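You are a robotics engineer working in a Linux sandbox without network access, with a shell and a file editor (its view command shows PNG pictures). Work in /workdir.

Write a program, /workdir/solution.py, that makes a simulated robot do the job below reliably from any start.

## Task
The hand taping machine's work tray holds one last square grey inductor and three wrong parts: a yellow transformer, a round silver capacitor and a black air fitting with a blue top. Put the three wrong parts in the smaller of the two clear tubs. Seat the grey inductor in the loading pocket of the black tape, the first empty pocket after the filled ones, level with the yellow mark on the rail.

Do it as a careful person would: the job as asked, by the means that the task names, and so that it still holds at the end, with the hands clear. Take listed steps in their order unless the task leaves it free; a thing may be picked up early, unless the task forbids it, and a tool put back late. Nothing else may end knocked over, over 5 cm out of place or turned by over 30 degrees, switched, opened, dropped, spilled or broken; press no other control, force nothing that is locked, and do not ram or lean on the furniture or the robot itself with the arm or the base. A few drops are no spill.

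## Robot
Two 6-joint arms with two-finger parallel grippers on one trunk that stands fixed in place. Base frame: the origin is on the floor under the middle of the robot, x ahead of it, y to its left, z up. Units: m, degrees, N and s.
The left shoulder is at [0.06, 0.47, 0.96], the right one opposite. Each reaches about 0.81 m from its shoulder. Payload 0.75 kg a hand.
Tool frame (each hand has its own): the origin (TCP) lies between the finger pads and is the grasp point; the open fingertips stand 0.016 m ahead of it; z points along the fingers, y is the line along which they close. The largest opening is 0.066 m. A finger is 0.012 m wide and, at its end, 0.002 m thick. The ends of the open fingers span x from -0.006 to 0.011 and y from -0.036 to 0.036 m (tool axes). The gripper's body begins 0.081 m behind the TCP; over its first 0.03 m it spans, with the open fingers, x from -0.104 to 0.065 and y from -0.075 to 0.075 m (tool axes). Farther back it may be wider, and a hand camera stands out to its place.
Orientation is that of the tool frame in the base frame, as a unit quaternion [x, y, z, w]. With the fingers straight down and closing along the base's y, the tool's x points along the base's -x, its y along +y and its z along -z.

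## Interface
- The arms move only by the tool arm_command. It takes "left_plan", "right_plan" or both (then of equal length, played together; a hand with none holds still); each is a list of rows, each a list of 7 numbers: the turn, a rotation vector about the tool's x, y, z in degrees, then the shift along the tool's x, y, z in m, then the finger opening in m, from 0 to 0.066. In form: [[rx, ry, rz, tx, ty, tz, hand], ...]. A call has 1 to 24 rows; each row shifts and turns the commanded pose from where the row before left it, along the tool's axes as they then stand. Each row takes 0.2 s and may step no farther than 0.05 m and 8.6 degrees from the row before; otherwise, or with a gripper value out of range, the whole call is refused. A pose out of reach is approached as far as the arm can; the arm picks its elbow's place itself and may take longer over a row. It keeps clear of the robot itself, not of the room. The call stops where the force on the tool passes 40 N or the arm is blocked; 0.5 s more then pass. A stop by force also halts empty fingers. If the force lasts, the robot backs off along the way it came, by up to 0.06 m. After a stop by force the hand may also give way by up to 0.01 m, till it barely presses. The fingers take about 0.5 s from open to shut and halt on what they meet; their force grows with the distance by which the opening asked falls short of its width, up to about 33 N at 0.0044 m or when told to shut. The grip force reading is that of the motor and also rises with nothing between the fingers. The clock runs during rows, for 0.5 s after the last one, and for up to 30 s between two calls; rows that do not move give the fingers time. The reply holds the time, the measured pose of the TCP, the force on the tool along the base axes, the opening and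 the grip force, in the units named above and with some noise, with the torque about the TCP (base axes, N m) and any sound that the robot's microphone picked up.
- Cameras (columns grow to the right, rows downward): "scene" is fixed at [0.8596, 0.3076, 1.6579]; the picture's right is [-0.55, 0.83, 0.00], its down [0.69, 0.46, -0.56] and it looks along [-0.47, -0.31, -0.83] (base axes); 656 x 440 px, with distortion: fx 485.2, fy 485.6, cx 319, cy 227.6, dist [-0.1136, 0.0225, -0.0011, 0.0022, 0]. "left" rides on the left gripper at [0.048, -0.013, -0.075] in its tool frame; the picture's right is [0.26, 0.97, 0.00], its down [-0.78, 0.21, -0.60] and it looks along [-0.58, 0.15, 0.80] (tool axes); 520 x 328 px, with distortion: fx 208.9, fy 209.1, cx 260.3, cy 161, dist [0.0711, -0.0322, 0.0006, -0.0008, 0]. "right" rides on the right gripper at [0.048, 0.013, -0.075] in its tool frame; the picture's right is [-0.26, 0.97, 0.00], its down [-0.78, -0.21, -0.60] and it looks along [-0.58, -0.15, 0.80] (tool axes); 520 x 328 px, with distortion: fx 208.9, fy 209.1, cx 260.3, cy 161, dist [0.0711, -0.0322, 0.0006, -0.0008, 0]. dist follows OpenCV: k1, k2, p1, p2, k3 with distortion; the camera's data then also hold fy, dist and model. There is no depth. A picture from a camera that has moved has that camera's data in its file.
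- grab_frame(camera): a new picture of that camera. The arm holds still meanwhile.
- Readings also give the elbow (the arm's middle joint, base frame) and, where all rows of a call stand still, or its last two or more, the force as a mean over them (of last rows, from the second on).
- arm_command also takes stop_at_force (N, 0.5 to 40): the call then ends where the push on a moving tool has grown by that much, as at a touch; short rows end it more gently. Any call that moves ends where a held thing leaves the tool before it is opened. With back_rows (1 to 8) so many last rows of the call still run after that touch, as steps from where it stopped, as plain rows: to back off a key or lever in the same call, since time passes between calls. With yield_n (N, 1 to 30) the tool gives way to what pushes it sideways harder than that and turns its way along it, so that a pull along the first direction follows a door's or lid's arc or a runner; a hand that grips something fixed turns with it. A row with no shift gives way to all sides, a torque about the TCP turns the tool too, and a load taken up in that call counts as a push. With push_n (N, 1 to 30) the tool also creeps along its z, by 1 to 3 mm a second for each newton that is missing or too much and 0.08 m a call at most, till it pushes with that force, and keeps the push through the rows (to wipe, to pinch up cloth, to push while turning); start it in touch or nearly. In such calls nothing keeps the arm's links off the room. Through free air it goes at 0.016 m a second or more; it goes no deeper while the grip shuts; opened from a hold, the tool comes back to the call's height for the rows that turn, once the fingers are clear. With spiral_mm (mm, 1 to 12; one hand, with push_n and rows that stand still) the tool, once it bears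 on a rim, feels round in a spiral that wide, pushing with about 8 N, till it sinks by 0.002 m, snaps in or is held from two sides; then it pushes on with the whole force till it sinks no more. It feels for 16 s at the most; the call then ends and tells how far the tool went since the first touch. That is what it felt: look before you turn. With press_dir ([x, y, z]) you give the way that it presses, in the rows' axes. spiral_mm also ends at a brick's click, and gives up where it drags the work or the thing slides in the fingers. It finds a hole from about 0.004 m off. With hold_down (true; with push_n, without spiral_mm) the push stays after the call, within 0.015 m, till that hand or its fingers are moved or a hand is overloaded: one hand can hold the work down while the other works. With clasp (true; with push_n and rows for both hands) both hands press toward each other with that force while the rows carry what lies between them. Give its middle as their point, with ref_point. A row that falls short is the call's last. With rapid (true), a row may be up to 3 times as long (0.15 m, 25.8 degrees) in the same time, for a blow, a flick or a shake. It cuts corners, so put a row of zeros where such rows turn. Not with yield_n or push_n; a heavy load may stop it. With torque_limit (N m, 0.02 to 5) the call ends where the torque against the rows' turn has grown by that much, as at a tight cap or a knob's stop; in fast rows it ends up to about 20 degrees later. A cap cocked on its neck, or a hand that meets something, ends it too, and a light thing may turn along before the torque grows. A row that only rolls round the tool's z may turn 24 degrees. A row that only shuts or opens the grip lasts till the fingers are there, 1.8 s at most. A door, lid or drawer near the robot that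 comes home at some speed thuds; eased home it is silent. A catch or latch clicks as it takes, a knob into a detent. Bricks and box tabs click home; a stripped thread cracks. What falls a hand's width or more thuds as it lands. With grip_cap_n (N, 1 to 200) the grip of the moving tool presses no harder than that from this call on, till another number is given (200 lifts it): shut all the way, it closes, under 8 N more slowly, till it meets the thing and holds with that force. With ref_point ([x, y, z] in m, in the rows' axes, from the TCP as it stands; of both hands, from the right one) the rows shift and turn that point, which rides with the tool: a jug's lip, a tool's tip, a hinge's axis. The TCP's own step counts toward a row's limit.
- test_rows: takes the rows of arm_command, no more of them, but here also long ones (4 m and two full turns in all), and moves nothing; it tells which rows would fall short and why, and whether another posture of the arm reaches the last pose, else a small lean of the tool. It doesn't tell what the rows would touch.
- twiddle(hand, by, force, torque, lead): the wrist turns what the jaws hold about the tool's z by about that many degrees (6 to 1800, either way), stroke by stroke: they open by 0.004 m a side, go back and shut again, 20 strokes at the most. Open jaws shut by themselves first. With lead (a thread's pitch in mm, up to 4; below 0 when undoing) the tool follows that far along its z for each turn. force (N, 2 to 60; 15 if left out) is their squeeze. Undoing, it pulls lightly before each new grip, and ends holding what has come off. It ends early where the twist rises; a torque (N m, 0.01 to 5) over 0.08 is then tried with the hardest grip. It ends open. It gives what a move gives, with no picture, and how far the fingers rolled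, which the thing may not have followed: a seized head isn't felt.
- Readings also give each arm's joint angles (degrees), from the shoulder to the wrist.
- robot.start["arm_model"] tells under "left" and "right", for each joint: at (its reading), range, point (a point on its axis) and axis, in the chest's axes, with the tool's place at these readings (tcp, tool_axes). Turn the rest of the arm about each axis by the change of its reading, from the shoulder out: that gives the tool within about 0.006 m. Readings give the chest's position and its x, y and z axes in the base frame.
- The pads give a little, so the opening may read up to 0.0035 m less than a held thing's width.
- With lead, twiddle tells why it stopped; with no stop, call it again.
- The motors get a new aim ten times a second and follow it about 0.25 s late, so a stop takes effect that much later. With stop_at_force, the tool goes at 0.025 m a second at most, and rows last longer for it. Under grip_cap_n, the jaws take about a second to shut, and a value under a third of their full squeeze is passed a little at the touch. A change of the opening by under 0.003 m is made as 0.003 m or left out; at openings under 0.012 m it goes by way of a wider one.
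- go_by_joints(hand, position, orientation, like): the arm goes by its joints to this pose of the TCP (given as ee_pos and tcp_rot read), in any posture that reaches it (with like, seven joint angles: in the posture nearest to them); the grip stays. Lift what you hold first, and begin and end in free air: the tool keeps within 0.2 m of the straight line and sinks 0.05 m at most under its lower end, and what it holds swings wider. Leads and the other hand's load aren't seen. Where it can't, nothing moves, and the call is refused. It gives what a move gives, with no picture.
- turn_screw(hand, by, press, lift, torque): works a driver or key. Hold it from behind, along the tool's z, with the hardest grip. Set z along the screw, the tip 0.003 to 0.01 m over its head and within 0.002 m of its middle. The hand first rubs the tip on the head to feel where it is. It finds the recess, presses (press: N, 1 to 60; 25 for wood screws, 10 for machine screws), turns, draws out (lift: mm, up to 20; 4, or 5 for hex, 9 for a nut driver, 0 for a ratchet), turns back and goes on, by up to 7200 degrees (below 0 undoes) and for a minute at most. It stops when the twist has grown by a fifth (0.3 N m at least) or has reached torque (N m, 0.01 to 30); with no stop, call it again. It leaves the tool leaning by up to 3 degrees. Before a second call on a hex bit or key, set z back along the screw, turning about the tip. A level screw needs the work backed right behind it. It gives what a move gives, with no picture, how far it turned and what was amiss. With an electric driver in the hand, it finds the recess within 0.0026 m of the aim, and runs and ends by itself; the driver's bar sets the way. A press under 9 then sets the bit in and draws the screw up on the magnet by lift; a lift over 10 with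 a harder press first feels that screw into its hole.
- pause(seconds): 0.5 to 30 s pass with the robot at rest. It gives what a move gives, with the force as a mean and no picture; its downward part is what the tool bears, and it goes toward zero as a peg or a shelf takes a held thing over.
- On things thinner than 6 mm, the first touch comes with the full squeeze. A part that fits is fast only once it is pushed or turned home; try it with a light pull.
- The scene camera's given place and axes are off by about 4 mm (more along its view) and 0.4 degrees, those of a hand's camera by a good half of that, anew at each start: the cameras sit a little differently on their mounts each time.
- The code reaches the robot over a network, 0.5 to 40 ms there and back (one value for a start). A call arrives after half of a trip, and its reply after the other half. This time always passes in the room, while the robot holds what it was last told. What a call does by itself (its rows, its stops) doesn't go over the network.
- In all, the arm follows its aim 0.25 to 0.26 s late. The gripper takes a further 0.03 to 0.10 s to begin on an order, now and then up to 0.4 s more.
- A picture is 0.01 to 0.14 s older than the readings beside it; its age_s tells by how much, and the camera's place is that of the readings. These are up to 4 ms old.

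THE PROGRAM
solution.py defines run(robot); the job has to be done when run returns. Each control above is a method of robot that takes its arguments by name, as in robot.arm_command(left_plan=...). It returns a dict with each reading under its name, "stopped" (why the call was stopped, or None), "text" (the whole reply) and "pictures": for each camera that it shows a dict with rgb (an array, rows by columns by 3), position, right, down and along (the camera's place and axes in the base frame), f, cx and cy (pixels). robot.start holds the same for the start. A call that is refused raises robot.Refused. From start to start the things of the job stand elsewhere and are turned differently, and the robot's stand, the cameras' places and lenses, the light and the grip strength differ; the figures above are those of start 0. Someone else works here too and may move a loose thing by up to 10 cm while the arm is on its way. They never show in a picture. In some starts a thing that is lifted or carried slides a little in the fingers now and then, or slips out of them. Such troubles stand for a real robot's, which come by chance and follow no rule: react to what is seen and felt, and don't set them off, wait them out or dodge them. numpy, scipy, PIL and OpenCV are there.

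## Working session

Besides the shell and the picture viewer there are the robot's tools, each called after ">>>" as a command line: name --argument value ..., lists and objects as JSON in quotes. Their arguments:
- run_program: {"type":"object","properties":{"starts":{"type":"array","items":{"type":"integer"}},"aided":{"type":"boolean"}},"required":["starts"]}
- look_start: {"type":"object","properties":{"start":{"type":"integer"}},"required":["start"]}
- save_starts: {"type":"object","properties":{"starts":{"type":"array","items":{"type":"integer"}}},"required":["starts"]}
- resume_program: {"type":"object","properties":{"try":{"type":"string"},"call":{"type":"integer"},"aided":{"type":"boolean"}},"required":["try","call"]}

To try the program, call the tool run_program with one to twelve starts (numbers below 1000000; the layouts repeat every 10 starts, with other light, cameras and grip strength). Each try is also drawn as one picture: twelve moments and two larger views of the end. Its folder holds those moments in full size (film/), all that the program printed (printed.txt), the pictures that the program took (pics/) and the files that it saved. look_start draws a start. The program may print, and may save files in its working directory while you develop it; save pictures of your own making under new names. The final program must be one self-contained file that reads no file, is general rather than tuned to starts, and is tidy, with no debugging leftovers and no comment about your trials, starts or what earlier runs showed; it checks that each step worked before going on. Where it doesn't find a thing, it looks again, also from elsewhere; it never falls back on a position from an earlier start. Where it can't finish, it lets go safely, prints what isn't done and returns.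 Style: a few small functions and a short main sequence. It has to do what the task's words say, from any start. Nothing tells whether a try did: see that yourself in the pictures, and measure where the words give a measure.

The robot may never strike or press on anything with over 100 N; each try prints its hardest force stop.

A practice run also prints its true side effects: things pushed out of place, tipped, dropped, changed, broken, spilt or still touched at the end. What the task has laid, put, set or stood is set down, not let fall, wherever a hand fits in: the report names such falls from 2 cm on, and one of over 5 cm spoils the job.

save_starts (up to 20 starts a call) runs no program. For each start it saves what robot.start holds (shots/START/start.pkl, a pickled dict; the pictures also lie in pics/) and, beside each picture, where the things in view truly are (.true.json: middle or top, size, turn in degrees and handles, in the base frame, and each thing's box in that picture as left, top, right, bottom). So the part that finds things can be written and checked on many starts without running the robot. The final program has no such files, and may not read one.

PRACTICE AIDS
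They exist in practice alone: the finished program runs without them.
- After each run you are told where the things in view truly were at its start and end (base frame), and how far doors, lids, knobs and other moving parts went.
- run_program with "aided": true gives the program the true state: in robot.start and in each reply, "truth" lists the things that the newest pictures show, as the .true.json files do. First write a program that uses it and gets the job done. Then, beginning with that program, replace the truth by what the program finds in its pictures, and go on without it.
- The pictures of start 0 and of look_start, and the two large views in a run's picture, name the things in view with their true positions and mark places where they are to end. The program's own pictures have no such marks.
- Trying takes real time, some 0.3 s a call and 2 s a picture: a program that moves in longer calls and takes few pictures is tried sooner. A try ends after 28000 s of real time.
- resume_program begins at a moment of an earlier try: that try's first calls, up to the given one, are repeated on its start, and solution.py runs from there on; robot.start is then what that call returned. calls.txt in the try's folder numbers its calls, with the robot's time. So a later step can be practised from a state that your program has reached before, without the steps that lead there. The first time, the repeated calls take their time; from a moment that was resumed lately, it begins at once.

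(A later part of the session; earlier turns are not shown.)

```bash
cd /workdir; cat dev/src/a_core.py dev/src/b_arm.py
```

```text
"""Clears the work tray of a hand taping machine and loads its last inductor.

Places are in the machine's frame: the origin lies on the floor under the loading pocket, x points
across the tape toward the tray, y along the tape toward the filled pockets, z up. Poses are 4 x 4.
"""
import collections
import contextlib
import copy
import itertools

import cv2
import numpy as np
from scipy import ndimage
from scipy.spatial.transform import Rotation

TRAY_Z, POCKET_Z, TAPE_Z, PITCH = 0.796, 0.802, 0.815, 0.036
TRAY_NEAR, TRAY_FAR, TRAY_RIGHT, TRAY_LEFT = 0.060, 0.319, -0.327, 0.200
WALL_Z, SIDE_WALL_NEAR = 0.918, 0.158
OPEN, TIP, PAD_X, PLAY = 0.066, 0.016, 0.004, 0.014
def note(*a): print(*[np.round(x, 3).tolist() if isinstance(x, (np.ndarray, float)) else x for x in a], file=open("notes.txt", "a"))  #DEV


# ---------------------------------------------------------------- geometry

def pose(position=(0, 0, 0), rotation=np.eye(3)):
    """Builds a pose, or a stack of them."""
    position, rotation = np.asarray(position, float), np.asarray(rotation, float)
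    T = np.zeros(np.broadcast_shapes(position.shape[:-1], rotation.shape[:-2]) + (4, 4))
    T[..., :3, :3], T[..., :3, 3], T[..., 3, 3] = rotation, position, 1
    return T


def turn(vector):
    return cv2.Rodrigues(np.asarray(vector, float))[0]


def turn_between(A, B):
    """The rotation vector that takes pose A to pose B, in A's axes."""
    return Rotation.from_matrix(A[:3, :3].T @ B[:3, :3]).as_rotvec()


def squared_up(*axes):
    u, _, vt = np.linalg.svd(np.transpose(axes))
    return u @ vt


def carry(T, points):
    return points @ T[..., :3, :3].swapaxes(-1, -2) + T[..., None, :3, 3]


def upright(x, y, yaw, z=0.0):
    return pose((x, y, z), turn((0, 0, yaw)))


def wrapped(angle, period):
    return (angle + period / 2) % period - period / 2


def grid(*axes):
    return np.stack(np.meshgrid(*axes, indexing="ij"), -1).reshape(-1, len(axes))


def span(half, step):
    return np.arange(-half, half + step / 2, step)


def peaks(values, size, count):
    """The indices of the highest local maxima of an array."""
    found = np.argwhere(values == ndimage.maximum_filter(values, size))
    return found[np.argsort(-values[tuple(found.T)])[:count]]


def dotted(segments, spacing):
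    """Points along line segments, and the direction of the line at each."""
    points, directions = [], []
    for a, b in np.asarray(segments, float):
        length = np.linalg.norm(b - a)
        count = max(2, round(length / spacing))
        points.append(a + np.outer((np.arange(count) + 0.5) / count, b - a))
        directions.append(np.tile((b - a) / length, (count, 1)))
    return np.vstack(points), np.vstack(directions)


def square_edges(half, centre):
    corners = half * np.array([(-1, -1, 0), (1, -1, 0), (1, 1, 0), (-1, 1, 0)]) + centre
    return list(zip(corners, np.roll(corners, -1, 0)))


def machine_edges():
    """The machine's edges; seen from above, each has its brighter side on its left."""
    near, far, right, left, wall = TRAY_NEAR, TRAY_FAR, TRAY_RIGHT, TRAY_LEFT, SIDE_WALL_NEAR
    filled = [edge for k in range(1, 10) for edge in square_edges(0.009, (0, k * PITCH, 0.812))]
    lines = [((0.0226, 0.33, 0.8132), (0.0226, -0.3, 0.8132)),
             ((-0.0236, -0.3, 0.815), (-0.0236, 0.33, 0.815)),
             ((0.0344, -0.3, 0.8157), (0.0344, 0.33, 0.8157)),
             ((near, left, TRAY_Z), (near, right, TRAY_Z)),
             ((near, right - 0.002, TRAY_Z), (wall, right - 0.002, TRAY_Z)),
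             ((wall, right, TRAY_Z), (far, right, TRAY_Z)),
             ((far - 0.0007, right, TRAY_Z), (far - 0.0007, left, TRAY_Z)),
             ((far + 0.0015, left, WALL_Z), (far + 0.0015, right, WALL_Z)),
             ((far, right, WALL_Z), (wall, right, WALL_Z))]
    return tuple(np.vstack(both) for both in zip(dotted(filled, 0.006), dotted(lines, 0.01)))


MACHINE_EDGES = machine_edges()
TRAY_EDGES = [(a, b) for a, b in itertools.combinations(
    grid((TRAY_NEAR, TRAY_FAR), (TRAY_RIGHT, TRAY_LEFT), (TRAY_Z, WALL_Z)), 2)
    if (a != b).sum() == 1 and (b[2] == TRAY_Z or a[0] == TRAY_FAR)]
LAST_FILLED, FIRST_EMPTY = (dotted(square_edges(0.009, (0, y, 0.812)), 0.006) for y in (PITCH, 0))


# ---------------------------------------------------------------- pictures

class View:
    """An undistorted picture and the pose of the camera that took it."""
    MARGIN = 24

    def __init__(self, picture):
        lens = np.array([[picture["f"], 0, picture["cx"]], [0, picture["fy"], picture["cy"]], [0, 0, 1]])
        self.focal, self.centre = lens.diagonal()[:2], lens[:2, 2] + self.MARGIN
        self.size = np.array(picture["rgb"].shape[1::-1]) + 2 * self.MARGIN
        ideal = lens.copy()
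        ideal[:2, 2] = self.centre
        maps = cv2.initUndistortRectifyMap(lens, np.array(picture["dist"]), None, ideal,
                                           tuple(self.size), cv2.CV_32FC1)
        rgb = picture["rgb"].astype(np.float32)
        self.rgb = cv2.remap(rgb, *maps, cv2.INTER_CUBIC, borderMode=cv2.BORDER_REPLICATE)
        self.inside = cv2.remap(np.ones(rgb.shape[:2], np.uint8), *maps, cv2.INTER_NEAREST)
        self.free = self.inside.copy()
        self.given = pose(picture["position"], squared_up(picture["right"], picture["down"], picture["along"]))
        self.pose = self.given
        self.slopes = {blur: self.slope(blur) for blur in (0.8, 1.5, 2.5)}

    def copy(self):
        """A copy with a mask of its own."""
        twin = copy.copy(self)
        twin.free = self.free.copy()
        return twin

    def slope(self, blur):
        down, right = np.gradient(cv2.GaussianBlur(self.rgb.mean(2), (0, 0), blur))
        return 2.5 * blur * np.dstack([right, down])

    def project(self, points, camera=None):
        camera = self.pose if camera is None else camera
        local = (points - camera[:3, 3]) @ camera[:3, :3]
        return local[..., :2] / np.maximum(local[..., 2:], 1e-3) * self.focal + self.centre

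    def at(self, image, pixels):
        """The image's values at the nearest pixels; zero outside of it."""
        u, v = np.moveaxis(np.rint(pixels).astype(int), -1, 0)
        within = (u >= 0) & (u < self.size[0]) & (v >= 0) & (v < self.size[1])
        values = image[v * within, u * within]
        values[~within] = 0
        return values

    def cover(self, mask, points, margin=0, value=0, camera=None):
        """Paints the outline of a convex body into a mask, as far as it lies before the camera."""
        camera = self.pose if camera is None else camera
        depth = (points - camera[:3, 3]) @ camera[:3, 2] - 0.01
        cuts = [(points[i] * depth[j] - points[j] * depth[i]) / (depth[j] - depth[i])
                for i in np.flatnonzero(depth > 0) for j in np.flatnonzero(depth <= 0)]
        if depth.max() > 0:
            hull = cv2.convexHull(self.project(np.array([*points[depth > 0], *cuts]), camera).astype(np.int32))
            cv2.fillConvexPoly(mask, hull, value)
            if margin:
                cv2.polylines(mask, [hull], True, value, 2 * margin)

    def normals(self, edges, camera=None):
        """Where edge points show, and the way toward their brighter side."""
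        points, directions = edges
        pixels = self.project(points, camera)
        along = self.project(points + 1e-3 * directions, camera) - pixels
        along /= np.linalg.norm(along, axis=-1, keepdims=True) + 1e-9
        return pixels, along[..., ::-1] * (1, -1)

    def edge_support(self, pixels, normals, blur=2.5):
        """How well the picture shows edges at these places: from -1 to 1 for each."""
        steepness = (self.at(self.slopes[blur], pixels) * normals).sum(-1)
        return np.tanh(steepness / 30) * self.at(self.free, pixels)

    def agreement(self, camera):
        """How well the machine shows where it should, with its filled pockets ending at the origin."""
        machine, filled, empty = (self.edge_support(*self.normals(edges, camera), blur=0.8).sum()
                                  for edges in (MACHINE_EDGES, LAST_FILLED, FIRST_EMPTY))
        return machine + 8 * (filled - empty)

    def match(self, edges, camera, radius, mask):
        """The edge points that are seen, the nearest edge pixel of each and its normal."""
        pixels, normals = self.normals(edges, camera)
        offsets = span(radius, 0.25)
        probes = pixels[:, None] + normals[:, None] * offsets[:, None]
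        profile = sum(ndimage.map_coordinates(self.slopes[0.8][..., k], probes.T[::-1], order=1).T
                      * normals[:, k:k + 1] for k in range(2))
        peak, height = profile.argmax(1), profile.max(1)
        weights = (profile - 0.6 * height[:, None]).clip(0) * (abs(offsets - offsets[peak, None]) <= 1.5)
        found = pixels + normals * (weights @ offsets / (weights.sum(1) + 1e-9))[:, None]
        seen = self.at(mask, probes).all(1) & (height > 12) & (peak > 0) & (peak < len(offsets) - 1)
        return edges[0][seen], found[seen], normals[seen]


def derivative(function, state, step=1e-4):
    base = function(state)
    return base, np.stack([(function(state + d) - base) / step for d in step * np.eye(len(state))], -1)


def align(sightings, state, prior, covariance, radii=(7, 5, 3, 2.5)):
    """Fits a state so that model edges fall on the edges in the pictures.

    A sighting is a view, edges, a mask and a function from the state to the camera's pose.
    Returns the state and its covariance.
    """
    stiffness = np.linalg.inv(covariance)
    for radius in radii:
        matches = [(view, camera, *view.match(edges, camera(state), radius, mask))
                   for view, edges, mask, camera in sightings]

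        def misses(s):
            return np.concatenate([((view.project(points, camera(s)) - found) * normals).sum(1)
                                   for view, camera, points, found, normals in matches])

        for _ in range(3):
            miss, slopes = derivative(misses, state)
            weighted = slopes.T * (0.5 / (1 + (5 * miss / radius) ** 2))
            information = weighted @ slopes + stiffness
            state = state - np.linalg.solve(information, weighted @ miss + stiffness @ (state - prior))
    return state, np.linalg.inv(information)


def best_guesses(sightings, guesses, count):
    """The few distinct guesses of a small state under which the edges fit best."""
    support, shifts = 0, []
    for view, edges, _, camera in sightings:
        start = np.zeros(guesses.shape[1])
        seen = view.at(view.inside, view.project(edges[0], camera(start))) > 0
        edges = edges[0][seen][::2], edges[1][seen][::2]
        pixels, slopes = derivative(lambda s: view.project(edges[0], camera(s)), start)
        normals = view.normals(edges, camera(start))[1]
        support += view.edge_support(pixels + np.einsum("pij,gj->gpi", slopes, guesses), normals).sum(1)
        shifts.append(slopes[::8].reshape(-1, len(start)))
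    shifts, chosen = guesses @ np.vstack(shifts).T, []
    for _ in range(count):
        chosen.append(support.argmax())
        support[(shifts - shifts[chosen[-1]]).std(1) < 5] = -np.inf
    return guesses[chosen]


def rough_frames(view):
    """The likeliest poses of the machine in the base frame, from a search over all of them."""
    points, directions = (part[::2] for part in MACHINE_EDGES)
    xs, ys, yaws = 0.42 + span(0.2, 0.005), 0.1 + span(0.3, 0.01), np.radians(span(12, 1.5))
    support = []
    for yaw in yaws:
        frames = pose(grid(xs, ys, [0]), turn((0, 0, yaw)))
        edges = carry(frames, points), directions @ frames[0, :3, :3].T
        support.append(view.edge_support(*view.normals(edges, view.given), blur=1.5).sum(1).reshape(len(xs), -1))
    return [upright(xs[i], ys[j], yaws[k]) for k, i, j in peaks(np.array(support), 5, 16)]


def locate_machine(view):
    """Poses the scene view in the machine's frame; returns that frame's pose in the base frame."""
    spread = np.diag(np.square([0.03] * 3 + [0.004] * 3 + [0.007] * 3))

    def fit(guess):
        def camera(s):
            return np.linalg.inv(guess @ upright(*s[:3])) @ view.given @ pose(s[3:6], turn(s[6:]))

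        state = align([(view, MACHINE_EDGES, view.free, camera)], np.zeros(9), 0, spread, (5, 3, 2.5))[0]
        return view.agreement(camera(state)), guess @ upright(*state[:3]), camera(state)

    _, frame, camera = max(map(fit, rough_frames(view)), key=lambda result: result[0])
    slides = pose(grid([0], span(0.3, 0.002), [0]))
    along_tape = np.array([view.agreement(np.linalg.inv(slide) @ camera) for slide in slides])
    fits = [fit(frame @ slides[k]) for k, in peaks(along_tape, 7, 8)]
    agreement, frame, view.pose = max(fits, key=lambda result: result[0])
    view.fits = [(f[0], *f[1][:2, 3].round(3)) for f in fits]  #DEV
    return frame if agreement > 150 else None


# ---------------------------------------------------------------- arms

def finger_edges():
    """The outline of the open fingers' ends, in the tool's frame."""
    path = np.array([(-0.0143, 0.0036, -0.02), (-0.0012, 0, TIP), (0.0089, 0.0002, TIP), (0.0132, 0.0151, -0.01)])
    one = np.stack([path[:-1], path[1:]], 1) + (0, OPEN / 2, 0)
    return dotted(np.vstack([one, one[:, ::-1] * (1, -1, 1)]), 0.002)


def finger_bodies(opening):
    """Convex pieces of the fingers in the tool's frame, each as two rings of four corners."""
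    slices = [(-0.002, 0.010, 0.002, TIP), (-0.013, 0.016, 0.014, -0.01), (-0.023, 0.023, 0.023, -0.034),
              (-0.031, 0.029, 0.026, -0.05), (-0.024, 0.022, 0.026, -0.075)]
    rings = [[(x, opening / 2 + y, z) for x in (back, front) for y in (0, thick)] for back, front, thick, z in slices]
    return [np.array(a + b) * (1, side, 1) for a, b in zip(rings, rings[1:]) for side in (1, -1)]


def line(start, goal, step):
    """Poses along the straight way from one pose to another, closer together near its end."""
    rotation, shift = turn_between(start, goal), goal[:3, 3] - start[:3, 3]
    count = int(1.4 * max(np.linalg.norm(shift), 0.25 * np.linalg.norm(rotation)) / step) + 1
    return [pose(start[:3, 3] + f * shift, start[:3, :3] @ turn(f * rotation))
            for f in 1 - np.linspace(1, 0, count + 1)[1:] ** 1.4]


FINGER_EDGES = finger_edges()


class Mishap(Exception):
    """A step went wrong; it may be tried again."""


class Arm:
    """One arm: its model, its calibration against the machine, and its moves.

    The calibration holds six joint offsets, a shift of the arm's base and one of its camera.
    """
    JOINTS = [0, 1, 3, 4, 5, 6]
    LINK, HAND, FOREARM_RADIUS, REACH, EASY_REACH = 0.303, 0.2, 0.046, 0.593, 0.585
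    LEAD_UP = np.radians([0.15, 0.55, 0.4, 0.1, 0.2, 0.35])
    LEAD_DOWN = np.radians([-0.15, -1.75, -0.4, -0.55, -0.2, -0.25])
    SPREAD = np.r_[np.radians([1, 1, 1, 3, 2.5, 4]), 0.012, 0.03, 0.005, [0.003] * 3]
    DRIFT = np.r_[np.radians([0.05, 0.1, 0.1, 0.15, 0.15, 0.15]), [0.0002] * 3, 0, 0, 0]

    def __init__(self, robot, side, machine, readings):
        self.robot, self.side, self.base = robot, side, np.linalg.inv(machine)
        start, model = robot.start, robot.start["arm_model"][side]
        chest = self.base @ pose(start["chest position"], squared_up(*start["chest axes"]))
        self.pivots = carry(chest, np.array(model["point"])[self.JOINTS])
        self.axes = np.array(model["axis"])[self.JOINTS] @ chest[:3, :3].T
        self.axes /= np.linalg.norm(self.axes, axis=1, keepdims=True)
        self.rest = np.radians(model["at"])[self.JOINTS]
        self.rest_tool = chest @ pose(model["tcp"], squared_up(*model["tool_axes"]))
        self.shoulder = self.pivots[1]
        self.error, self.covariance = np.zeros(12), np.diag(self.SPREAD ** 2)
        self.lead, self.opening, self.calibrated = np.zeros(6), OPEN, False
        self.read(start)
        self.mount = np.linalg.inv(self.forward(self.joints)) @ self.base @ View(start["pictures"][side]).given
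        self.read(readings)

    def forward(self, joints):
        T = np.eye(4)
        for axis, pivot, angle in zip(self.axes, self.pivots, joints - self.rest):
            rotation = turn(axis * angle)
            T = T @ pose(pivot - rotation @ pivot, rotation)
        return T @ self.rest_tool

    def inverse(self, goal, joints):
        def miss(q):
            T = self.forward(q)
            return np.r_[T[:3, 3] - goal[:3, 3], 0.2 * turn_between(goal, T)]

        for _ in range(12):
            error, slopes = derivative(miss, joints, 1e-6)
            if abs(error).max() < 1e-5:
                break
            joints = joints - np.linalg.solve(slopes.T @ slopes + 1e-6 * np.eye(6), slopes.T @ error)
        return joints

    def true_tool(self, joints, error):
        return pose(error[6:9]) @ self.forward(joints + error[:6])

    @property
    def tool(self):
        return self.true_tool(self.joints, self.error)

    def read(self, reply):
        rotation = Rotation.from_quat(reply[self.side + "_tcp_rot"]).as_matrix()
        rough = np.radians(reply[self.side + "_joint angles"])[self.JOINTS]
        self.joints = self.inverse(self.base @ pose(reply[self.side + "_ee_pos"], rotation), rough)
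        self.width = reply[self.side + "_width"]

    def photograph(self):
        """A new view, and the function that gives its camera's pose for a calibration."""
        view = View(self.robot.grab_frame(camera=self.side)["pictures"][self.side])
        joints = self.joints = self.inverse(self.base @ view.given @ np.linalg.inv(self.mount), self.joints)
        for body in finger_bodies(self.width):
            view.cover(view.free, body, 3, camera=self.in_hand(self.error))
        return view, lambda error: self.true_tool(joints, error) @ self.in_hand(error)

    def in_hand(self, error):
        return pose(error[9:]) @ self.mount

    def calibrate(self, shots):
        """Finds the calibration from several views, if they show the machine well enough."""
        fingers = [(view, FINGER_EDGES, view.inside, self.in_hand) for view, _ in shots]
        prior, covariance = align(fingers, self.error, self.error, self.covariance, (12, 8, 5, 3))
        wrist_and_slide = np.eye(12)[[3, 4, 5, 7]]
        guesses = grid(*(np.radians(span(half, 1)) for half in (6, 6, 9)), span(0.075, 0.015))
        rough = [(view, MACHINE_EDGES, view.free, lambda s, camera=camera: camera(prior + s @ wrist_and_slide))
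                 for view, camera in shots]
        machine = [(view, MACHINE_EDGES, view.free, camera) for view, camera in shots]
        fits = [align(machine, prior + guess @ wrist_and_slide, prior, covariance, (7, 5, 5, 3, 2.5))
                for guess in best_guesses(rough, guesses, 10)]
        agreements = [sum(view.agreement(camera(error)) for view, camera in shots) for error, _ in fits]
        if max(agreements) > 250:
            (self.error, self.covariance), self.calibrated = fits[np.argmax(agreements)], True
        note(self.side, "cal", np.degrees(self.error[:6]).round(1), (self.error[6:] * 1e3).round(1), round(max(agreements)), round(max([0] + [a for a, f in zip(agreements, fits) if abs(f[0][7] - self.error[7]) > 0.01])))  #DEV

    def register(self, view, camera):
        """Poses a view against the machine's edges, which keeps the calibration up to date."""
        self.error, self.covariance = align([(view, MACHINE_EDGES, view.free, camera)], self.error, self.error,
                                            self.covariance + np.diag(self.DRIFT ** 2), (4, 3, 2.5))
        view.pose = camera(self.error)
        return view

    def outline(self, opening):
        """Points on those edges of the hand that face the work, in the tool's frame."""
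        fingers, lens = finger_bodies(opening), self.mount[1, 3]
        lines = [(body[k], body[k + 4]) for body in fingers for k in range(4)]
        lines += [((x, -0.08, -0.074), (x, 0.08, -0.074)) for x in (-0.024, 0.024)]
        lines += [((-0.024, y, -0.074), (0.024, y, -0.074)) for y in (-0.08, 0.08)]
        lines += [((-0.104, -0.025, -0.088), (-0.104, 0.025, -0.088))]
        for y in (1.15 * lens - 0.011, 1.15 * lens + 0.011):
            lines += [((0.024, y, -0.076), (0.055, y, -0.071)), ((0.055, y, -0.071), (0.068, y, -0.086))]
        return np.vstack([dotted(lines, 0.008)[0], fingers[0][:4], fingers[1][:4]])

    def posture(self, position, fingers):
        """For places and directions of the tool, the wrist's distance from the shoulder and its downward bend."""
        wrist = position - self.HAND * fingers - self.shoulder - self.error[6:9]
        reach, level = np.linalg.norm(wrist, axis=-1), np.linalg.norm(wrist[..., :2], axis=-1)
        forearm = np.arctan2(wrist[..., 2], level) - np.arccos((reach / (2 * self.LINK)).clip(max=1))
        outward = (fingers[..., :2] * wrist[..., :2]).sum(-1) / level
        return reach, forearm - np.arctan2(fingers[..., 2], outward)

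    def forearm(self, poses):
        """For a stack of poses of the tool, points from the elbow to the wrist."""
        wrist = poses[:, None, :3, 3] - self.HAND * poses[:, None, :3, 2]
        halfway = (wrist + self.shoulder) / 2
        rise = np.sqrt((self.LINK ** 2 - np.square(wrist - halfway).sum(2, keepdims=True)).clip(0))
        return wrist + np.linspace(0, 1, 12)[:, None] * (halfway + rise * (0, 0, 1) - wrist)

    def reach(self, T):
        return self.posture(T[:3, 3], T[:3, 2])[0]

    def within_reach(self, T):
        """The pose, drawn toward the shoulder as far as needed."""
        inward, limit = np.r_[self.shoulder[:2] - T[:2, 3], 0], max(self.EASY_REACH, self.reach(self.tool))
        while self.reach(T) > limit:
            T = pose(0.001 * inward) @ T
        return T

    @property
    def holding(self):
        return self.opening == 0 and self.width > 0.0115

    def command(self, rows):
        """Plays rows; False if they were cut short."""
        for k in range(0, len(rows), 24):
            try:
                reply = self.robot.arm_command(**{self.side + "_plan": np.array(rows[k:k + 24]).tolist()})
            except self.robot.Refused as refusal:
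                raise Mishap(f"a move was refused: {refusal}") from refusal
            self.read(reply)
            if reply["stopped"]:
                note("STOPPED", reply["stopped"][:90], self.tool[:3, 3], self.width)  #DEV
                self.lead = np.zeros(6)
            if self.opening == 0 and not self.holding:
                self.opening = 0.015
                raise Mishap("the fingers are empty")
            if reply["stopped"]:
                return False
        return True

    def rows(self, goal, step):
        """Rows that take the tool straight to a pose, leading each joint by what its friction takes up."""
        joints, aim, rows = self.joints, self.forward(self.joints + self.lead), []
        for T in line(self.tool, goal, step):
            change = self.inverse(pose(-self.error[6:9]) @ T, joints + self.error[:6]) - self.error[:6] - joints
            change[abs(change) < 0.0015] = 0
            joints = joints + change
            self.lead = np.select([change > 0, change < 0], [self.LEAD_UP, self.LEAD_DOWN], self.lead)
            for after in line(aim, self.forward(joints + self.lead), 0.035):
                shift = aim[:3, :3].T @ (after[:3, 3] - aim[:3, 3])
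                rows.append([*np.degrees(turn_between(aim, after)), *shift, self.opening])
                aim = after
        return rows

    def move(self, goal, step=0.006):
        """Goes to a pose. Near full reach the joints' friction alone can trip the force stop; there it goes on."""
        for _ in range(10):
            if self.command(self.rows(goal, step)):
                return
            if self.reach(self.tool) < 0.565:
                break
        raise Mishap(f"the {self.side} arm is blocked")

    def settle(self, goal, tolerance):
        """Sinks to a pose near by, and again while the tool rests too far from it; False if it is held up."""
        for _ in range(3):
            self.move(goal)
            miss = self.tool[:3, 3] - goal[:3, 3]
            note("  settle", (miss * 1e3).round(1))  #DEV
            if miss[2] > 0.006 or np.linalg.norm(miss) < tolerance:
                break
        return miss[2] <= 0.006

    def grip(self, opening):
        self.opening = opening
        for _ in range(3):
            if self.command([[0] * 6 + [opening]] * 2):
                break
```

```bash
cd /workdir; cat dev/src/c_things.py dev/src/d_plan.py
```

```text
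# ---------------------------------------------------------------- things

TRAY_XS, TRAY_YS = np.arange(0.05, 0.33, 0.001), np.arange(-0.335, 0.24, 0.001)
BARE_TRAY = grid((TRAY_NEAR + 0.002, TRAY_FAR - 0.008), (TRAY_RIGHT + 0.003, TRAY_LEFT + 0.04), [TRAY_Z])
SENSOR = grid((0.037, 0.057), (-0.013, 0.013), (0.81, 0.829))
CLEAR, FAINT = 0.65, 0.45
VIVID = 2.2 * np.eye(3, dtype=np.float32) - 0.4


def plan_view(view, xs, ys, z):
    """The pixel at which a view shows each cell of a level grid."""
    return view.project(grid(xs, ys, [z])).reshape(len(xs), len(ys), 2).astype(np.float32)


def sample(image, pixels):
    return cv2.remap(image, pixels, None, cv2.INTER_LINEAR)


def contrast(view, pixels, cell):
    """How the colour at a grid of pixels differs from that of the bare tray around, and where the tray shows."""
    tray = np.zeros_like(view.free)
    view.cover(tray, BARE_TRAY, value=1)
    view.cover(tray, SENSOR, 3)
    rgb, mask = sample(view.rgb, pixels), sample(tray & view.free, pixels).astype(np.float32)
    bare, window = mask, (round(0.05 / cell),) * 2
    for _ in range(3):
        ground = cv2.blur(rgb * bare[..., None], window) / (cv2.blur(bare, window)[..., None] + 1e-4)
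        ratio = (rgb + 1) / (ground + 1)
        bare = mask * (ratio.min(2) > 0.85)
    return (ratio.clip(0, 1.2) - 1) @ VIVID * mask[..., None], mask


class Patch:
    """The fine detail of a view around a spot on the tray, scaled so that a cell has a given size there."""
    HALF, DETAIL = 0.026, 0.018

    def __init__(self, view, spot, offsets, cell):
        middle = spot + (0, 0, 0.008)
        ray, centre = middle - view.pose[:3, 3], view.project(middle)
        self.view, self.z, self.scale = view, middle[2], cell * view.focal[0] / max(ray @ view.pose[:3, 2], 0.03)
        self.half, slack = round(self.HALF / cell), round(1.5 * offsets.max() / cell)
        self.window = (round(self.DETAIL / cell) + 1,) * 2
        steps = self.scale * np.arange(-self.half - slack, self.half + slack + 1)
        colours, self.mask = contrast(view, (centre + np.dstack(np.meshgrid(steps, steps))).astype(np.float32), cell)
        mean = cv2.blur(colours, self.window) / (cv2.blur(self.mask, self.window)[..., None] + 1e-3)
        self.detail = (colours - mean) * self.mask[..., None]
        shifts = plan_view(view, middle[0] + offsets, middle[1] + offsets, middle[2]) - centre
        self.shifts = (shifts / self.scale + slack).astype(np.float32)
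        core = slice(self.half // 2 + slack, -self.half // 2 - slack)
        self.weight = self.mask[core, core].mean() / np.linalg.norm(ray)

    def compare(self, image):
        """For each shift of a rendered part: its product with the picture, and its own energy where the tray shows."""
        products = (cv2.matchTemplate(self.detail, image, cv2.TM_CCORR),
                    cv2.matchTemplate(self.mask, np.square(image).sum(2), cv2.TM_CCORR))
        return self.weight * np.array([sample(product, self.shifts) for product in products])


def octagon(a, b, corner=0.1):
    half = np.array([(a, corner - b), (a, b - corner), (a - corner, b), (corner - a, b)])
    return np.vstack([half, -half])


def disc(radius):
    return octagon(radius, radius, 0.586 * radius)


def prism(outline, low, high, side, top=None):
    """The faces of an upright prism given in mm, with their colours turned sideways and up, as shares of the tray's."""
    foot, head = (np.c_[outline, np.full(len(outline), z)] / 1000 for z in (low, high))
    sides = [np.array([foot[k - 1], foot[k], head[k], head[k - 1]]) for k in range(len(outline))]
    return [(face, side + np.zeros(3), (top or side) + np.zeros(3)) for face in (head, foot[::-1], *sides)]


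class Part:
    """A small part. Its pose has its origin under its middle; its rest tells which side is down."""
    RESTS = [turn(np.radians(v)).round() for v in ((0, 0, 0), (90, 0, 0), (0, 90, 0), (180, 0, 0))]

    def __init__(self, name, size, square, faces, foot=0.0):
        self.name, self.own_size, self.own_square, self.foot = name, np.array(size) / 1000, square, foot / 1000
        outlines, *colours = zip(*faces)
        self.faces = np.array([np.resize(outline, (8, 3)) for outline in outlines]) - (0, 0, self.own_size[2] / 2)
        self.normals = np.cross(self.faces[:, 2] - self.faces[:, 0], self.faces[:, 3] - self.faces[:, 1])
        self.normals /= np.linalg.norm(self.normals, axis=1, keepdims=True)
        self.counts = [len(outline) for outline in outlines]
        self.dim, self.lit = (np.array(colours) - 1) @ VIVID
        self.pose, self.rest = None, 0

    @property
    def size(self):
        return abs(self.RESTS[self.rest] @ self.own_size)

    @property
    def square(self):
        return self.own_square or self.rest in (1, 2)

    @property
    def grip_height(self):
        """How far up the fingertips stay: off the floor, and above a wider foot."""
        return 0.0045 + self.foot * (self.rest == 0)

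    def stands_near(self, T):
        offset = np.linalg.inv(T) @ self.pose
        return np.linalg.norm(offset[:3, 3]) < 0.007 and (not self.square or abs(wrapped(yaw_of(offset), np.pi / 2)) < 0.25)

    def corners(self):
        return grid((-0.5, 0.5), (-0.5, 0.5), (0, 1)) * self.size

    def block(self):
        return *self.pose[:2, 3], yaw_of(self.pose), *self.size[:2] / 2, self.pose[2, 3] + self.size[2]

    def render(self, T, patch):
        """The detail that the part would show in a patch, with its middle at a pose."""
        view, faces = patch.view, carry(T, self.faces)
        cells = (view.project(faces) - view.project(np.r_[T[:2, 3], patch.z])) / patch.scale + patch.half
        cells, rays = np.rint(16 * cells.clip(-999, 999)).astype(np.int32), faces.mean(1) - view.pose[:3, 3]
        normals = self.normals @ T[:3, :3].T
        facing, colours = (rays * normals).sum(1) < 0, self.dim + normals[:, 2:].clip(0) * (self.lit - self.dim)
        image = np.zeros((2 * patch.half + 1, 2 * patch.half + 1, 3), np.float32)
        for k in np.argsort(-np.linalg.norm(rays, axis=1)):
            if facing[k]:
                cv2.fillConvexPoly(image, cells[k, :self.counts[k]], colours[k].tolist(), shift=4)
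        return cv2.GaussianBlur(image, (0, 0), 0.8 / patch.scale) - cv2.blur(image, patch.window)

    def fit(self, views, spot, attitudes, reach, cell):
        """The attitude (rest, yaw) and the place near a spot at which the part best explains the views."""
        offsets, sightings = span(reach, cell), []
        patches = sorted((Patch(view, spot, offsets, cell) for view in views), key=lambda patch: -patch.weight)[:3]
        for rest, yaw in attitudes:
            height = abs(self.RESTS[rest] @ self.own_size)[2]
            T = upright(*spot[:2], yaw, spot[2] + height / 2) @ pose(rotation=self.RESTS[rest])
            images = [self.render(T, patch) for patch in patches]
            product, energy = sum(patch.compare(image) for patch, image in zip(patches, images))
            whole = max(patch.weight * np.square(image).sum() for patch, image in zip(patches, images))
            strength = product / (energy + 0.1 * whole + 1e-6)
            scale = strength.clip(0.5, 1.0)
            gain = (2 * product - scale * energy) * scale * (1 if rest else 1.1)
            i, j = np.unravel_index(gain.argmax(), gain.shape)
            place = upright(spot[0] + offsets[i], spot[1] + offsets[j], yaw, spot[2])
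            sightings.append(Sighting(gain[i, j], strength[i, j], self, place, rest))
        return max(sightings, key=lambda sighting: sighting.gain)

    def roughly(self, views, spot):
        counts = (12, 12, 12, 4) if self.own_square else (6, 24, 0, 4)
        attitudes = [(rest, k * np.pi / 12) for rest, count in enumerate(counts) for k in range(count)]
        return self.fit(views, spot, attitudes, 0.012, 0.001)

    def adopt(self, views, rough, least=FAINT):
        """Refines a sighting and takes it for the part's pose; False, and no pose, if it is too faint."""
        attitudes = [(rough.rest, yaw) for yaw in yaw_of(rough.pose) + np.radians(span(12, 2))]
        fine = self.fit(views, rough.pose[:3, 3], attitudes, 0.004, 0.0005)
        self.pose, self.rest = fine.pose if fine.strength > least else None, fine.rest
        note("  see", self.name[:3], "r%d s%.2f" % (fine.rest, fine.strength), fine.pose[:2, 3], round(np.degrees(yaw_of(fine.pose))), TRUTH(self, fine.pose))  #DEV
        return self.pose is not None

    def hide(self, views):
        """Masks the part out of views, if its place is known."""
        for view in views if self.pose is not None else ():
            view.cover(view.free, carry(self.pose, self.corners()), 2)


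def TRUTH(thing, T): return ""  #DEV
Sighting = collections.namedtuple("Sighting", "gain strength part pose rest")


def spots_of_note(views):
    """Where the views agree that something lies on the tray."""
    maps = [contrast(view, plan_view(view, TRAY_XS, TRAY_YS, TRAY_Z + 0.008), 0.001) for view in views]
    strength = sum(np.linalg.norm(colours, axis=2).clip(0.2, 1) - 0.2 for colours, _ in maps)
    strength = cv2.GaussianBlur(strength / (sum(mask for _, mask in maps) + 0.5), (0, 0), 5)
    return np.array([(TRAY_XS[i], TRAY_YS[j]) for i, j in peaks(strength, 21, 30)
                     if strength[i, j] > 0.04 and TRAY_XS[i] > TRAY_NEAR + 0.003]).reshape(-1, 2)


def make_parts():
    black, yellow, gold, blue = 0.28, (0.9, 0.71, 0.18), (0.6, 0.48, 0.22), (0.28, 0.51, 0.92)
    transformer = (prism(octagon(10.5, 9), 0, 2.5, black) + prism(octagon(9, 3.5), 13.5, 14.5, black, 0.52)
                   + prism(octagon(5.5, 8.5, 1.5), 5, 13.5, yellow, (1.1, 1.05, 0.5)))
    for x in (-7.25, 7.25):
        transformer += prism(octagon(1.75, 3.5) + (x, 0), 2.5, 13.5, black)
    capacitor = prism(octagon(8.3, 8.3, 1), 0, 3, black) + prism(disc(7.3), 3, 16, 0.7, 1.03)
    fitting = (prism(disc(8.3), 0, 7, gold) + prism(disc(6.2), 7, 21, 0.1) + prism(disc(7.5), 21, 24, blue)
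               + prism(disc(2), 24, 24.5, 0.1))
    return [Part("transformer", (22, 18, 15), True, transformer),
            Part("capacitor", (17, 17, 17), False, capacitor, foot=3.5),
            Part("air fitting", (18, 18, 22), False, fitting, foot=7),
            Part("inductor", (18, 18, 14), True, prism(octagon(9, 9, 3), 0, 14, 0.36, 0.56))]


def faint_lines(view):
    """The direction and clearness of the faint edges in a view, apart from the tray's own."""
    down, right = np.gradient(cv2.GaussianBlur(np.log(view.rgb.mean(2).clip(0) + 25), (0, 0), 0.8))
    mask, steepness = cv2.erode(view.free, np.ones((3, 3))), np.hypot(down, right) + 1e-9
    for edge in TRAY_EDGES:
        view.cover(mask, np.array(edge), 4)
    return np.dstack([right, down]) * (np.tanh(steepness / 0.012) / steepness * mask * (steepness < 0.12))[..., None]


def line_map(views, z):
    """The faint edges that the views agree on at a height, each as the square of its complex normal."""
    total = 0
    for view in views:
        pixels = plan_view(view, TRAY_XS, TRAY_YS, z)
        slopes = sample(faint_lines(view).astype(np.float32), pixels)
        across, along = ((slopes * step).sum(2) for step in np.gradient(pixels, axis=(0, 1)))
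        total = total + np.exp(2j * np.arctan2(along, across)) * np.linalg.norm(slopes, axis=2)
    return ndimage.gaussian_filter(total, 1.7) - ndimage.gaussian_filter(total, 10)


class Tub:
    """A clear tub, by the half sizes of its foot and its rim."""

    def __init__(self, name, foot, rim, height):
        self.name, self.foot, self.rim, self.top = name, np.array(foot), np.array(rim), TRAY_Z + height
        self.place = self.pose = None

    def contains(self, points, margin=0.0):
        return (abs(carry(np.linalg.inv(self.pose), points)[:, :2]) < self.foot - margin).all(1)

    def blocks(self):
        a, b = self.rim - 0.0015
        walls = [(a, 0, 0.002, b), (-a, 0, 0.002, b), (0, b, a, 0.002), (0, -b, a, 0.002)]
        return [(*(self.pose @ (x, y, 0, 1))[:2], yaw_of(self.pose), hx, hy, self.top) for x, y, hx, hy in walls]

    def support(self, maps, places):
        """How well line maps of foot and rim show the tub at places (x, y, yaw)."""
        middle = places[:, :1] - TRAY_XS[0] + 1j * (places[:, 1:2] - TRAY_YS[0])
        spin, total = np.exp(1j * places[:, 2:]), 0
        for lines, (a, b) in zip(maps, (self.foot, self.rim)):
            for offset, way, half in ((a, 1j, b), (-a, 1j, b), (1j * b, 1, a), (-1j * b, 1, a)):
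                cells = 1000 * (middle + spin * (offset + way * span(half - 0.012, 0.008))) + 0.5 + 0.5j
                found = lines[cells.real.astype(int).clip(0, len(TRAY_XS) - 1), cells.imag.astype(int).clip(0, len(TRAY_YS) - 1)]
                total = total + np.sqrt((-(found / (spin * way) ** 2).real.sum(1)).clip(0))
        return total

    def line_maps(self, views):
        return [line_map(views, z) for z in (TRAY_Z + 0.004, self.top)]

    def nearby(self, place):
        return place + grid(span(0.003, 0.001), span(0.003, 0.001), np.radians(span(2.5, 0.5)))

    def find(self, views):
        """Looks for the tub all over the tray. A known place is kept unless another fits clearly better."""
        maps, axes = self.line_maps(views), (TRAY_XS[55:-55:3], TRAY_YS[55:-55:3], np.radians(np.arange(0, 180, 3)))
        rough = np.array([self.support(maps, grid([x], *axes[1:])).reshape(len(axes[1]), -1) for x in axes[0]])
        places = np.vstack([self.nearby([axis[k] for axis, k in zip(axes, peak)]) for peak in peaks(rough, 5, 12)])
        support = self.support(maps, places)
        least = 8 * len(views) ** 0.5 if self.place is None else 1.1 * self.support(maps, self.place[None])[0]
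        note("  " + self.name, round(support.max(), 1), round(least, 1), TRUTH(self, upright(*places[support.argmax()])))  #DEV
        if support.max() > least:
            self.place = places[support.argmax()]
            self.pose = upright(*self.place, TRAY_Z)

    def shows_in(self, view):
        """Whether one close view bears out the tub's place."""
        note("  shows", round(self.support(self.line_maps([view]), self.nearby(self.place)).max(), 1))  #DEV
        return self.support(self.line_maps([view]), self.nearby(self.place)).max() > 5.3


def make_tubs():
    return Tub("small tub", (0.074, 0.050), (0.080, 0.0555), 0.0605), Tub("large tub", (0.095, 0.062), (0.100, 0.067), 0.046)


def seated_pose(views):
    """The pose of the inductor, if the views show its light top inside the pocket and level with the tape."""
    points, directions = dotted(square_edges(0.0085, (0, 0, 0)), 0.002)
    places, yaws = grid(span(0.01, 0.001), span(0.01, 0.001), TAPE_Z + 0.004 + span(0.008, 0.001)), span(0.7, 0.07)
    support = np.zeros((len(yaws), len(places)))
    for (k, yaw), view in itertools.product(enumerate(yaws), views):
        tops = pose(places, turn((0, 0, yaw)))
        edges = carry(tops, points), directions @ tops[0, :3, :3].T
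        support[k] += view.edge_support(*view.normals(edges), blur=0.8).mean(1) / len(views)
    k, best = peaks(support, 1, 1)[0]
    x, y, z = places[best]
    note("  seated", round(support.max(), 2), places[best], round(np.degrees(yaws[k])))  #DEV
    level = support.max() > 0.55 and max(abs(x), abs(y)) < 0.0085 and z < TAPE_Z + 0.0055
    return upright(x, y, yaws[k], POCKET_Z) if level else None


def yaw_of(T):
    return np.arctan2(T[1, 0], T[0, 0])


# ---------------------------------------------------------------- planning

def block(x0, x1, y0, y1, top):
    return (x0 + x1) / 2, (y0 + y1) / 2, 0, (x1 - x0) / 2, (y1 - y0) / 2, top


MACHINE_BLOCKS = [block(TRAY_FAR, TRAY_FAR + 0.006, TRAY_RIGHT, TRAY_LEFT, WALL_Z),
                  block(SIDE_WALL_NEAR, TRAY_FAR, TRAY_RIGHT - 0.006, TRAY_RIGHT, WALL_Z),
                  block(0.028, 0.036, -0.33, 0.6, 0.816),  # rails
                  block(-0.038, -0.028, -0.33, 0.6, 0.816),
                  block(0.037, 0.056, -0.012, 0.012, 0.828),  # sensor
                  block(-0.13, -0.04, -0.23, -0.11, 0.80),  # feed button
                  block(-0.05, 0.4, 0.27, 0.6, 0.91),  # ring light and hoses
                  block(-0.025, 0.14, 0.303, 0.35, 1.037),  # camera bracket
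                  block(0.10, 0.14, 0.305, 0.35, 1.4),  # its column
                  block(-0.04, 0.4, 0.39, 0.6, 1.3)]  # sealing station


def clearance(points, blocks):
    """The least distance of each set of points from blocks (x, y, yaw, half sizes, top)."""
    x, y, z = np.moveaxis(points.astype(np.float32), -1, 0)
    least = np.inf
    for bx, by, yaw, hx, hy, top in np.array(blocks, np.float32):
        c, s = np.cos(yaw), np.sin(yaw)
        gaps = abs(c * (x - bx) + s * (y - by)) - hx, abs(c * (y - by) - s * (x - bx)) - hy, z - top
        least = np.minimum(least, sum(gap.clip(0) ** 2 for gap in gaps).min(-1))
    return np.sqrt(least)


def pointing(heading, tilt, lean=0.0):
    """The tool's rotation with the fingers tilted from straight down toward a heading."""
    angles = np.stack(np.broadcast_arrays(heading, -tilt, lean), -1)
    return Rotation.from_euler("ZYX", angles).as_matrix() @ np.diag([-1, 1, -1])


def heading_of(T):
    return np.arctan2(-T[1, 0], -T[0, 0])


def tilt_of(T):
    return np.arcsin(-T[2, 0])


class Goal:
    """Where a part is to stand: spots for its underside with a cost each, the yaw it needs, and the hand's leans."""

    def __init__(self, spots, cost=0.0, yaw=None, leans=(0,)):
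        self.spots, self.yaw, self.period, self.leans = np.reshape(spots, (-1, 3)), yaw, np.pi / 2, leans
        self.cost = cost + np.zeros(len(self.spots))


def best_hold(arm, part, goal, blocks, play, tilts=(0, np.inf)):
    """The cheapest way to hold a part at a goal: its cost, the tool's pose and the spot.

    The fingers open by play more than the part; the hand's tilt had best lie between the two tilts.
    """
    outward, step = goal.spots[0, :2] - arm.shoulder[:2], np.radians(7.5)
    azimuth, yaw = np.arctan2(outward[1], outward[0]), goal.yaw or 0.0
    headings = yaw + step * round((azimuth - yaw) / step) + span(10 * step, step)
    heading, tilt, lean = grid(headings, np.radians(np.arange(0, 51, 3.3)), np.radians(goal.leans)).T
    awkward = (tilt.clip(tilts[0]) / 0.5) ** 4 + (heading - azimuth) ** 2 + (lean / 0.12) ** 2
    awkward += ((tilt - tilt.clip(*tilts)) / 0.12) ** 2
    if goal.yaw is not None:
        awkward += (wrapped(heading - yaw, goal.period) / 0.12) ** 2

    tips = part.grip_height + 0.005 * np.sin(tilt)
    beyond = (part.size[2] - tips) / 2 * np.tan(tilt)
    rotation = pointing(heading, tilt, lean)
    offset = np.c_[beyond * np.cos(heading), beyond * np.sin(heading), tips] - rotation @ (PAD_X, 0, TIP)
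    reach, bend = arm.posture(goal.spots[:, None] + offset, rotation[:, :, 2])
    cost = goal.cost[:, None] + awkward + ((reach - 0.57).clip(0) / 0.012) ** 2 + ((0.5 - bend).clip(0) / 0.15) ** 2
    spots, ways = np.nonzero((reach < arm.REACH) & (bend > 0.15) & np.isfinite(cost))

    best, hand, order = (np.inf, None, None), arm.outline(part.size[:2].max() + play), cost[spots, ways].argsort()
    for k in range(0, len(order), 400):
        spot, way = spots[order[k:k + 400]], ways[order[k:k + 400]]
        if cost[spot[0], way[0]] >= best[0]:
            break
        poses = pose(goal.spots[spot] + offset[way], rotation[way])
        gap = clearance(carry(poses, hand[::5]), blocks)
        clear = poses[gap > 0.003]
        gap[gap > 0.003] = np.minimum(clearance(carry(clear, hand), blocks),
                                      clearance(arm.forearm(clear), MACHINE_BLOCKS) - arm.FOREARM_RADIUS)
        total = cost[spot, way] + np.where(gap > 0.003, ((0.012 - gap).clip(0) / 0.0018) ** 2, np.inf)
        if total.min() < best[0]:
            best = total.min(), poses[total.argmin()], goal.spots[spot[total.argmin()]]
    return best


def viewpoint(arm, target, turn_away, tilt, distance):
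    """A pose from which the hand's camera sees a target well clear of the fingers."""
    outward = target[:2] - arm.shoulder[:2]
    rotation = pointing(np.arctan2(outward[1], outward[0]) + np.radians(turn_away), np.radians(tilt))
    return pose(target - rotation @ (arm.mount[:3, 3] + distance * np.array([-0.17, 0, 0.985])), rotation)


def lifted(T, height):
    return pose((0, 0, height)) @ T


def raised(T, height):
    return lifted(T, max(0.0, height - T[2, 3]))


def route(arm, goal, points, blocks):
    """Waypoints to a pose: up, across at the lowest height that is clear, and down."""
    for height in np.arange(0.84, 1.1, 0.01):
        ends = [arm.within_reach(raised(T, height)) for T in (arm.tool, goal)]
        if clearance(carry(np.array([ends[0], *line(*ends, 0.008)]), points), blocks).min() > 0.016:
            break
    return *ends, arm.within_reach(goal)
```

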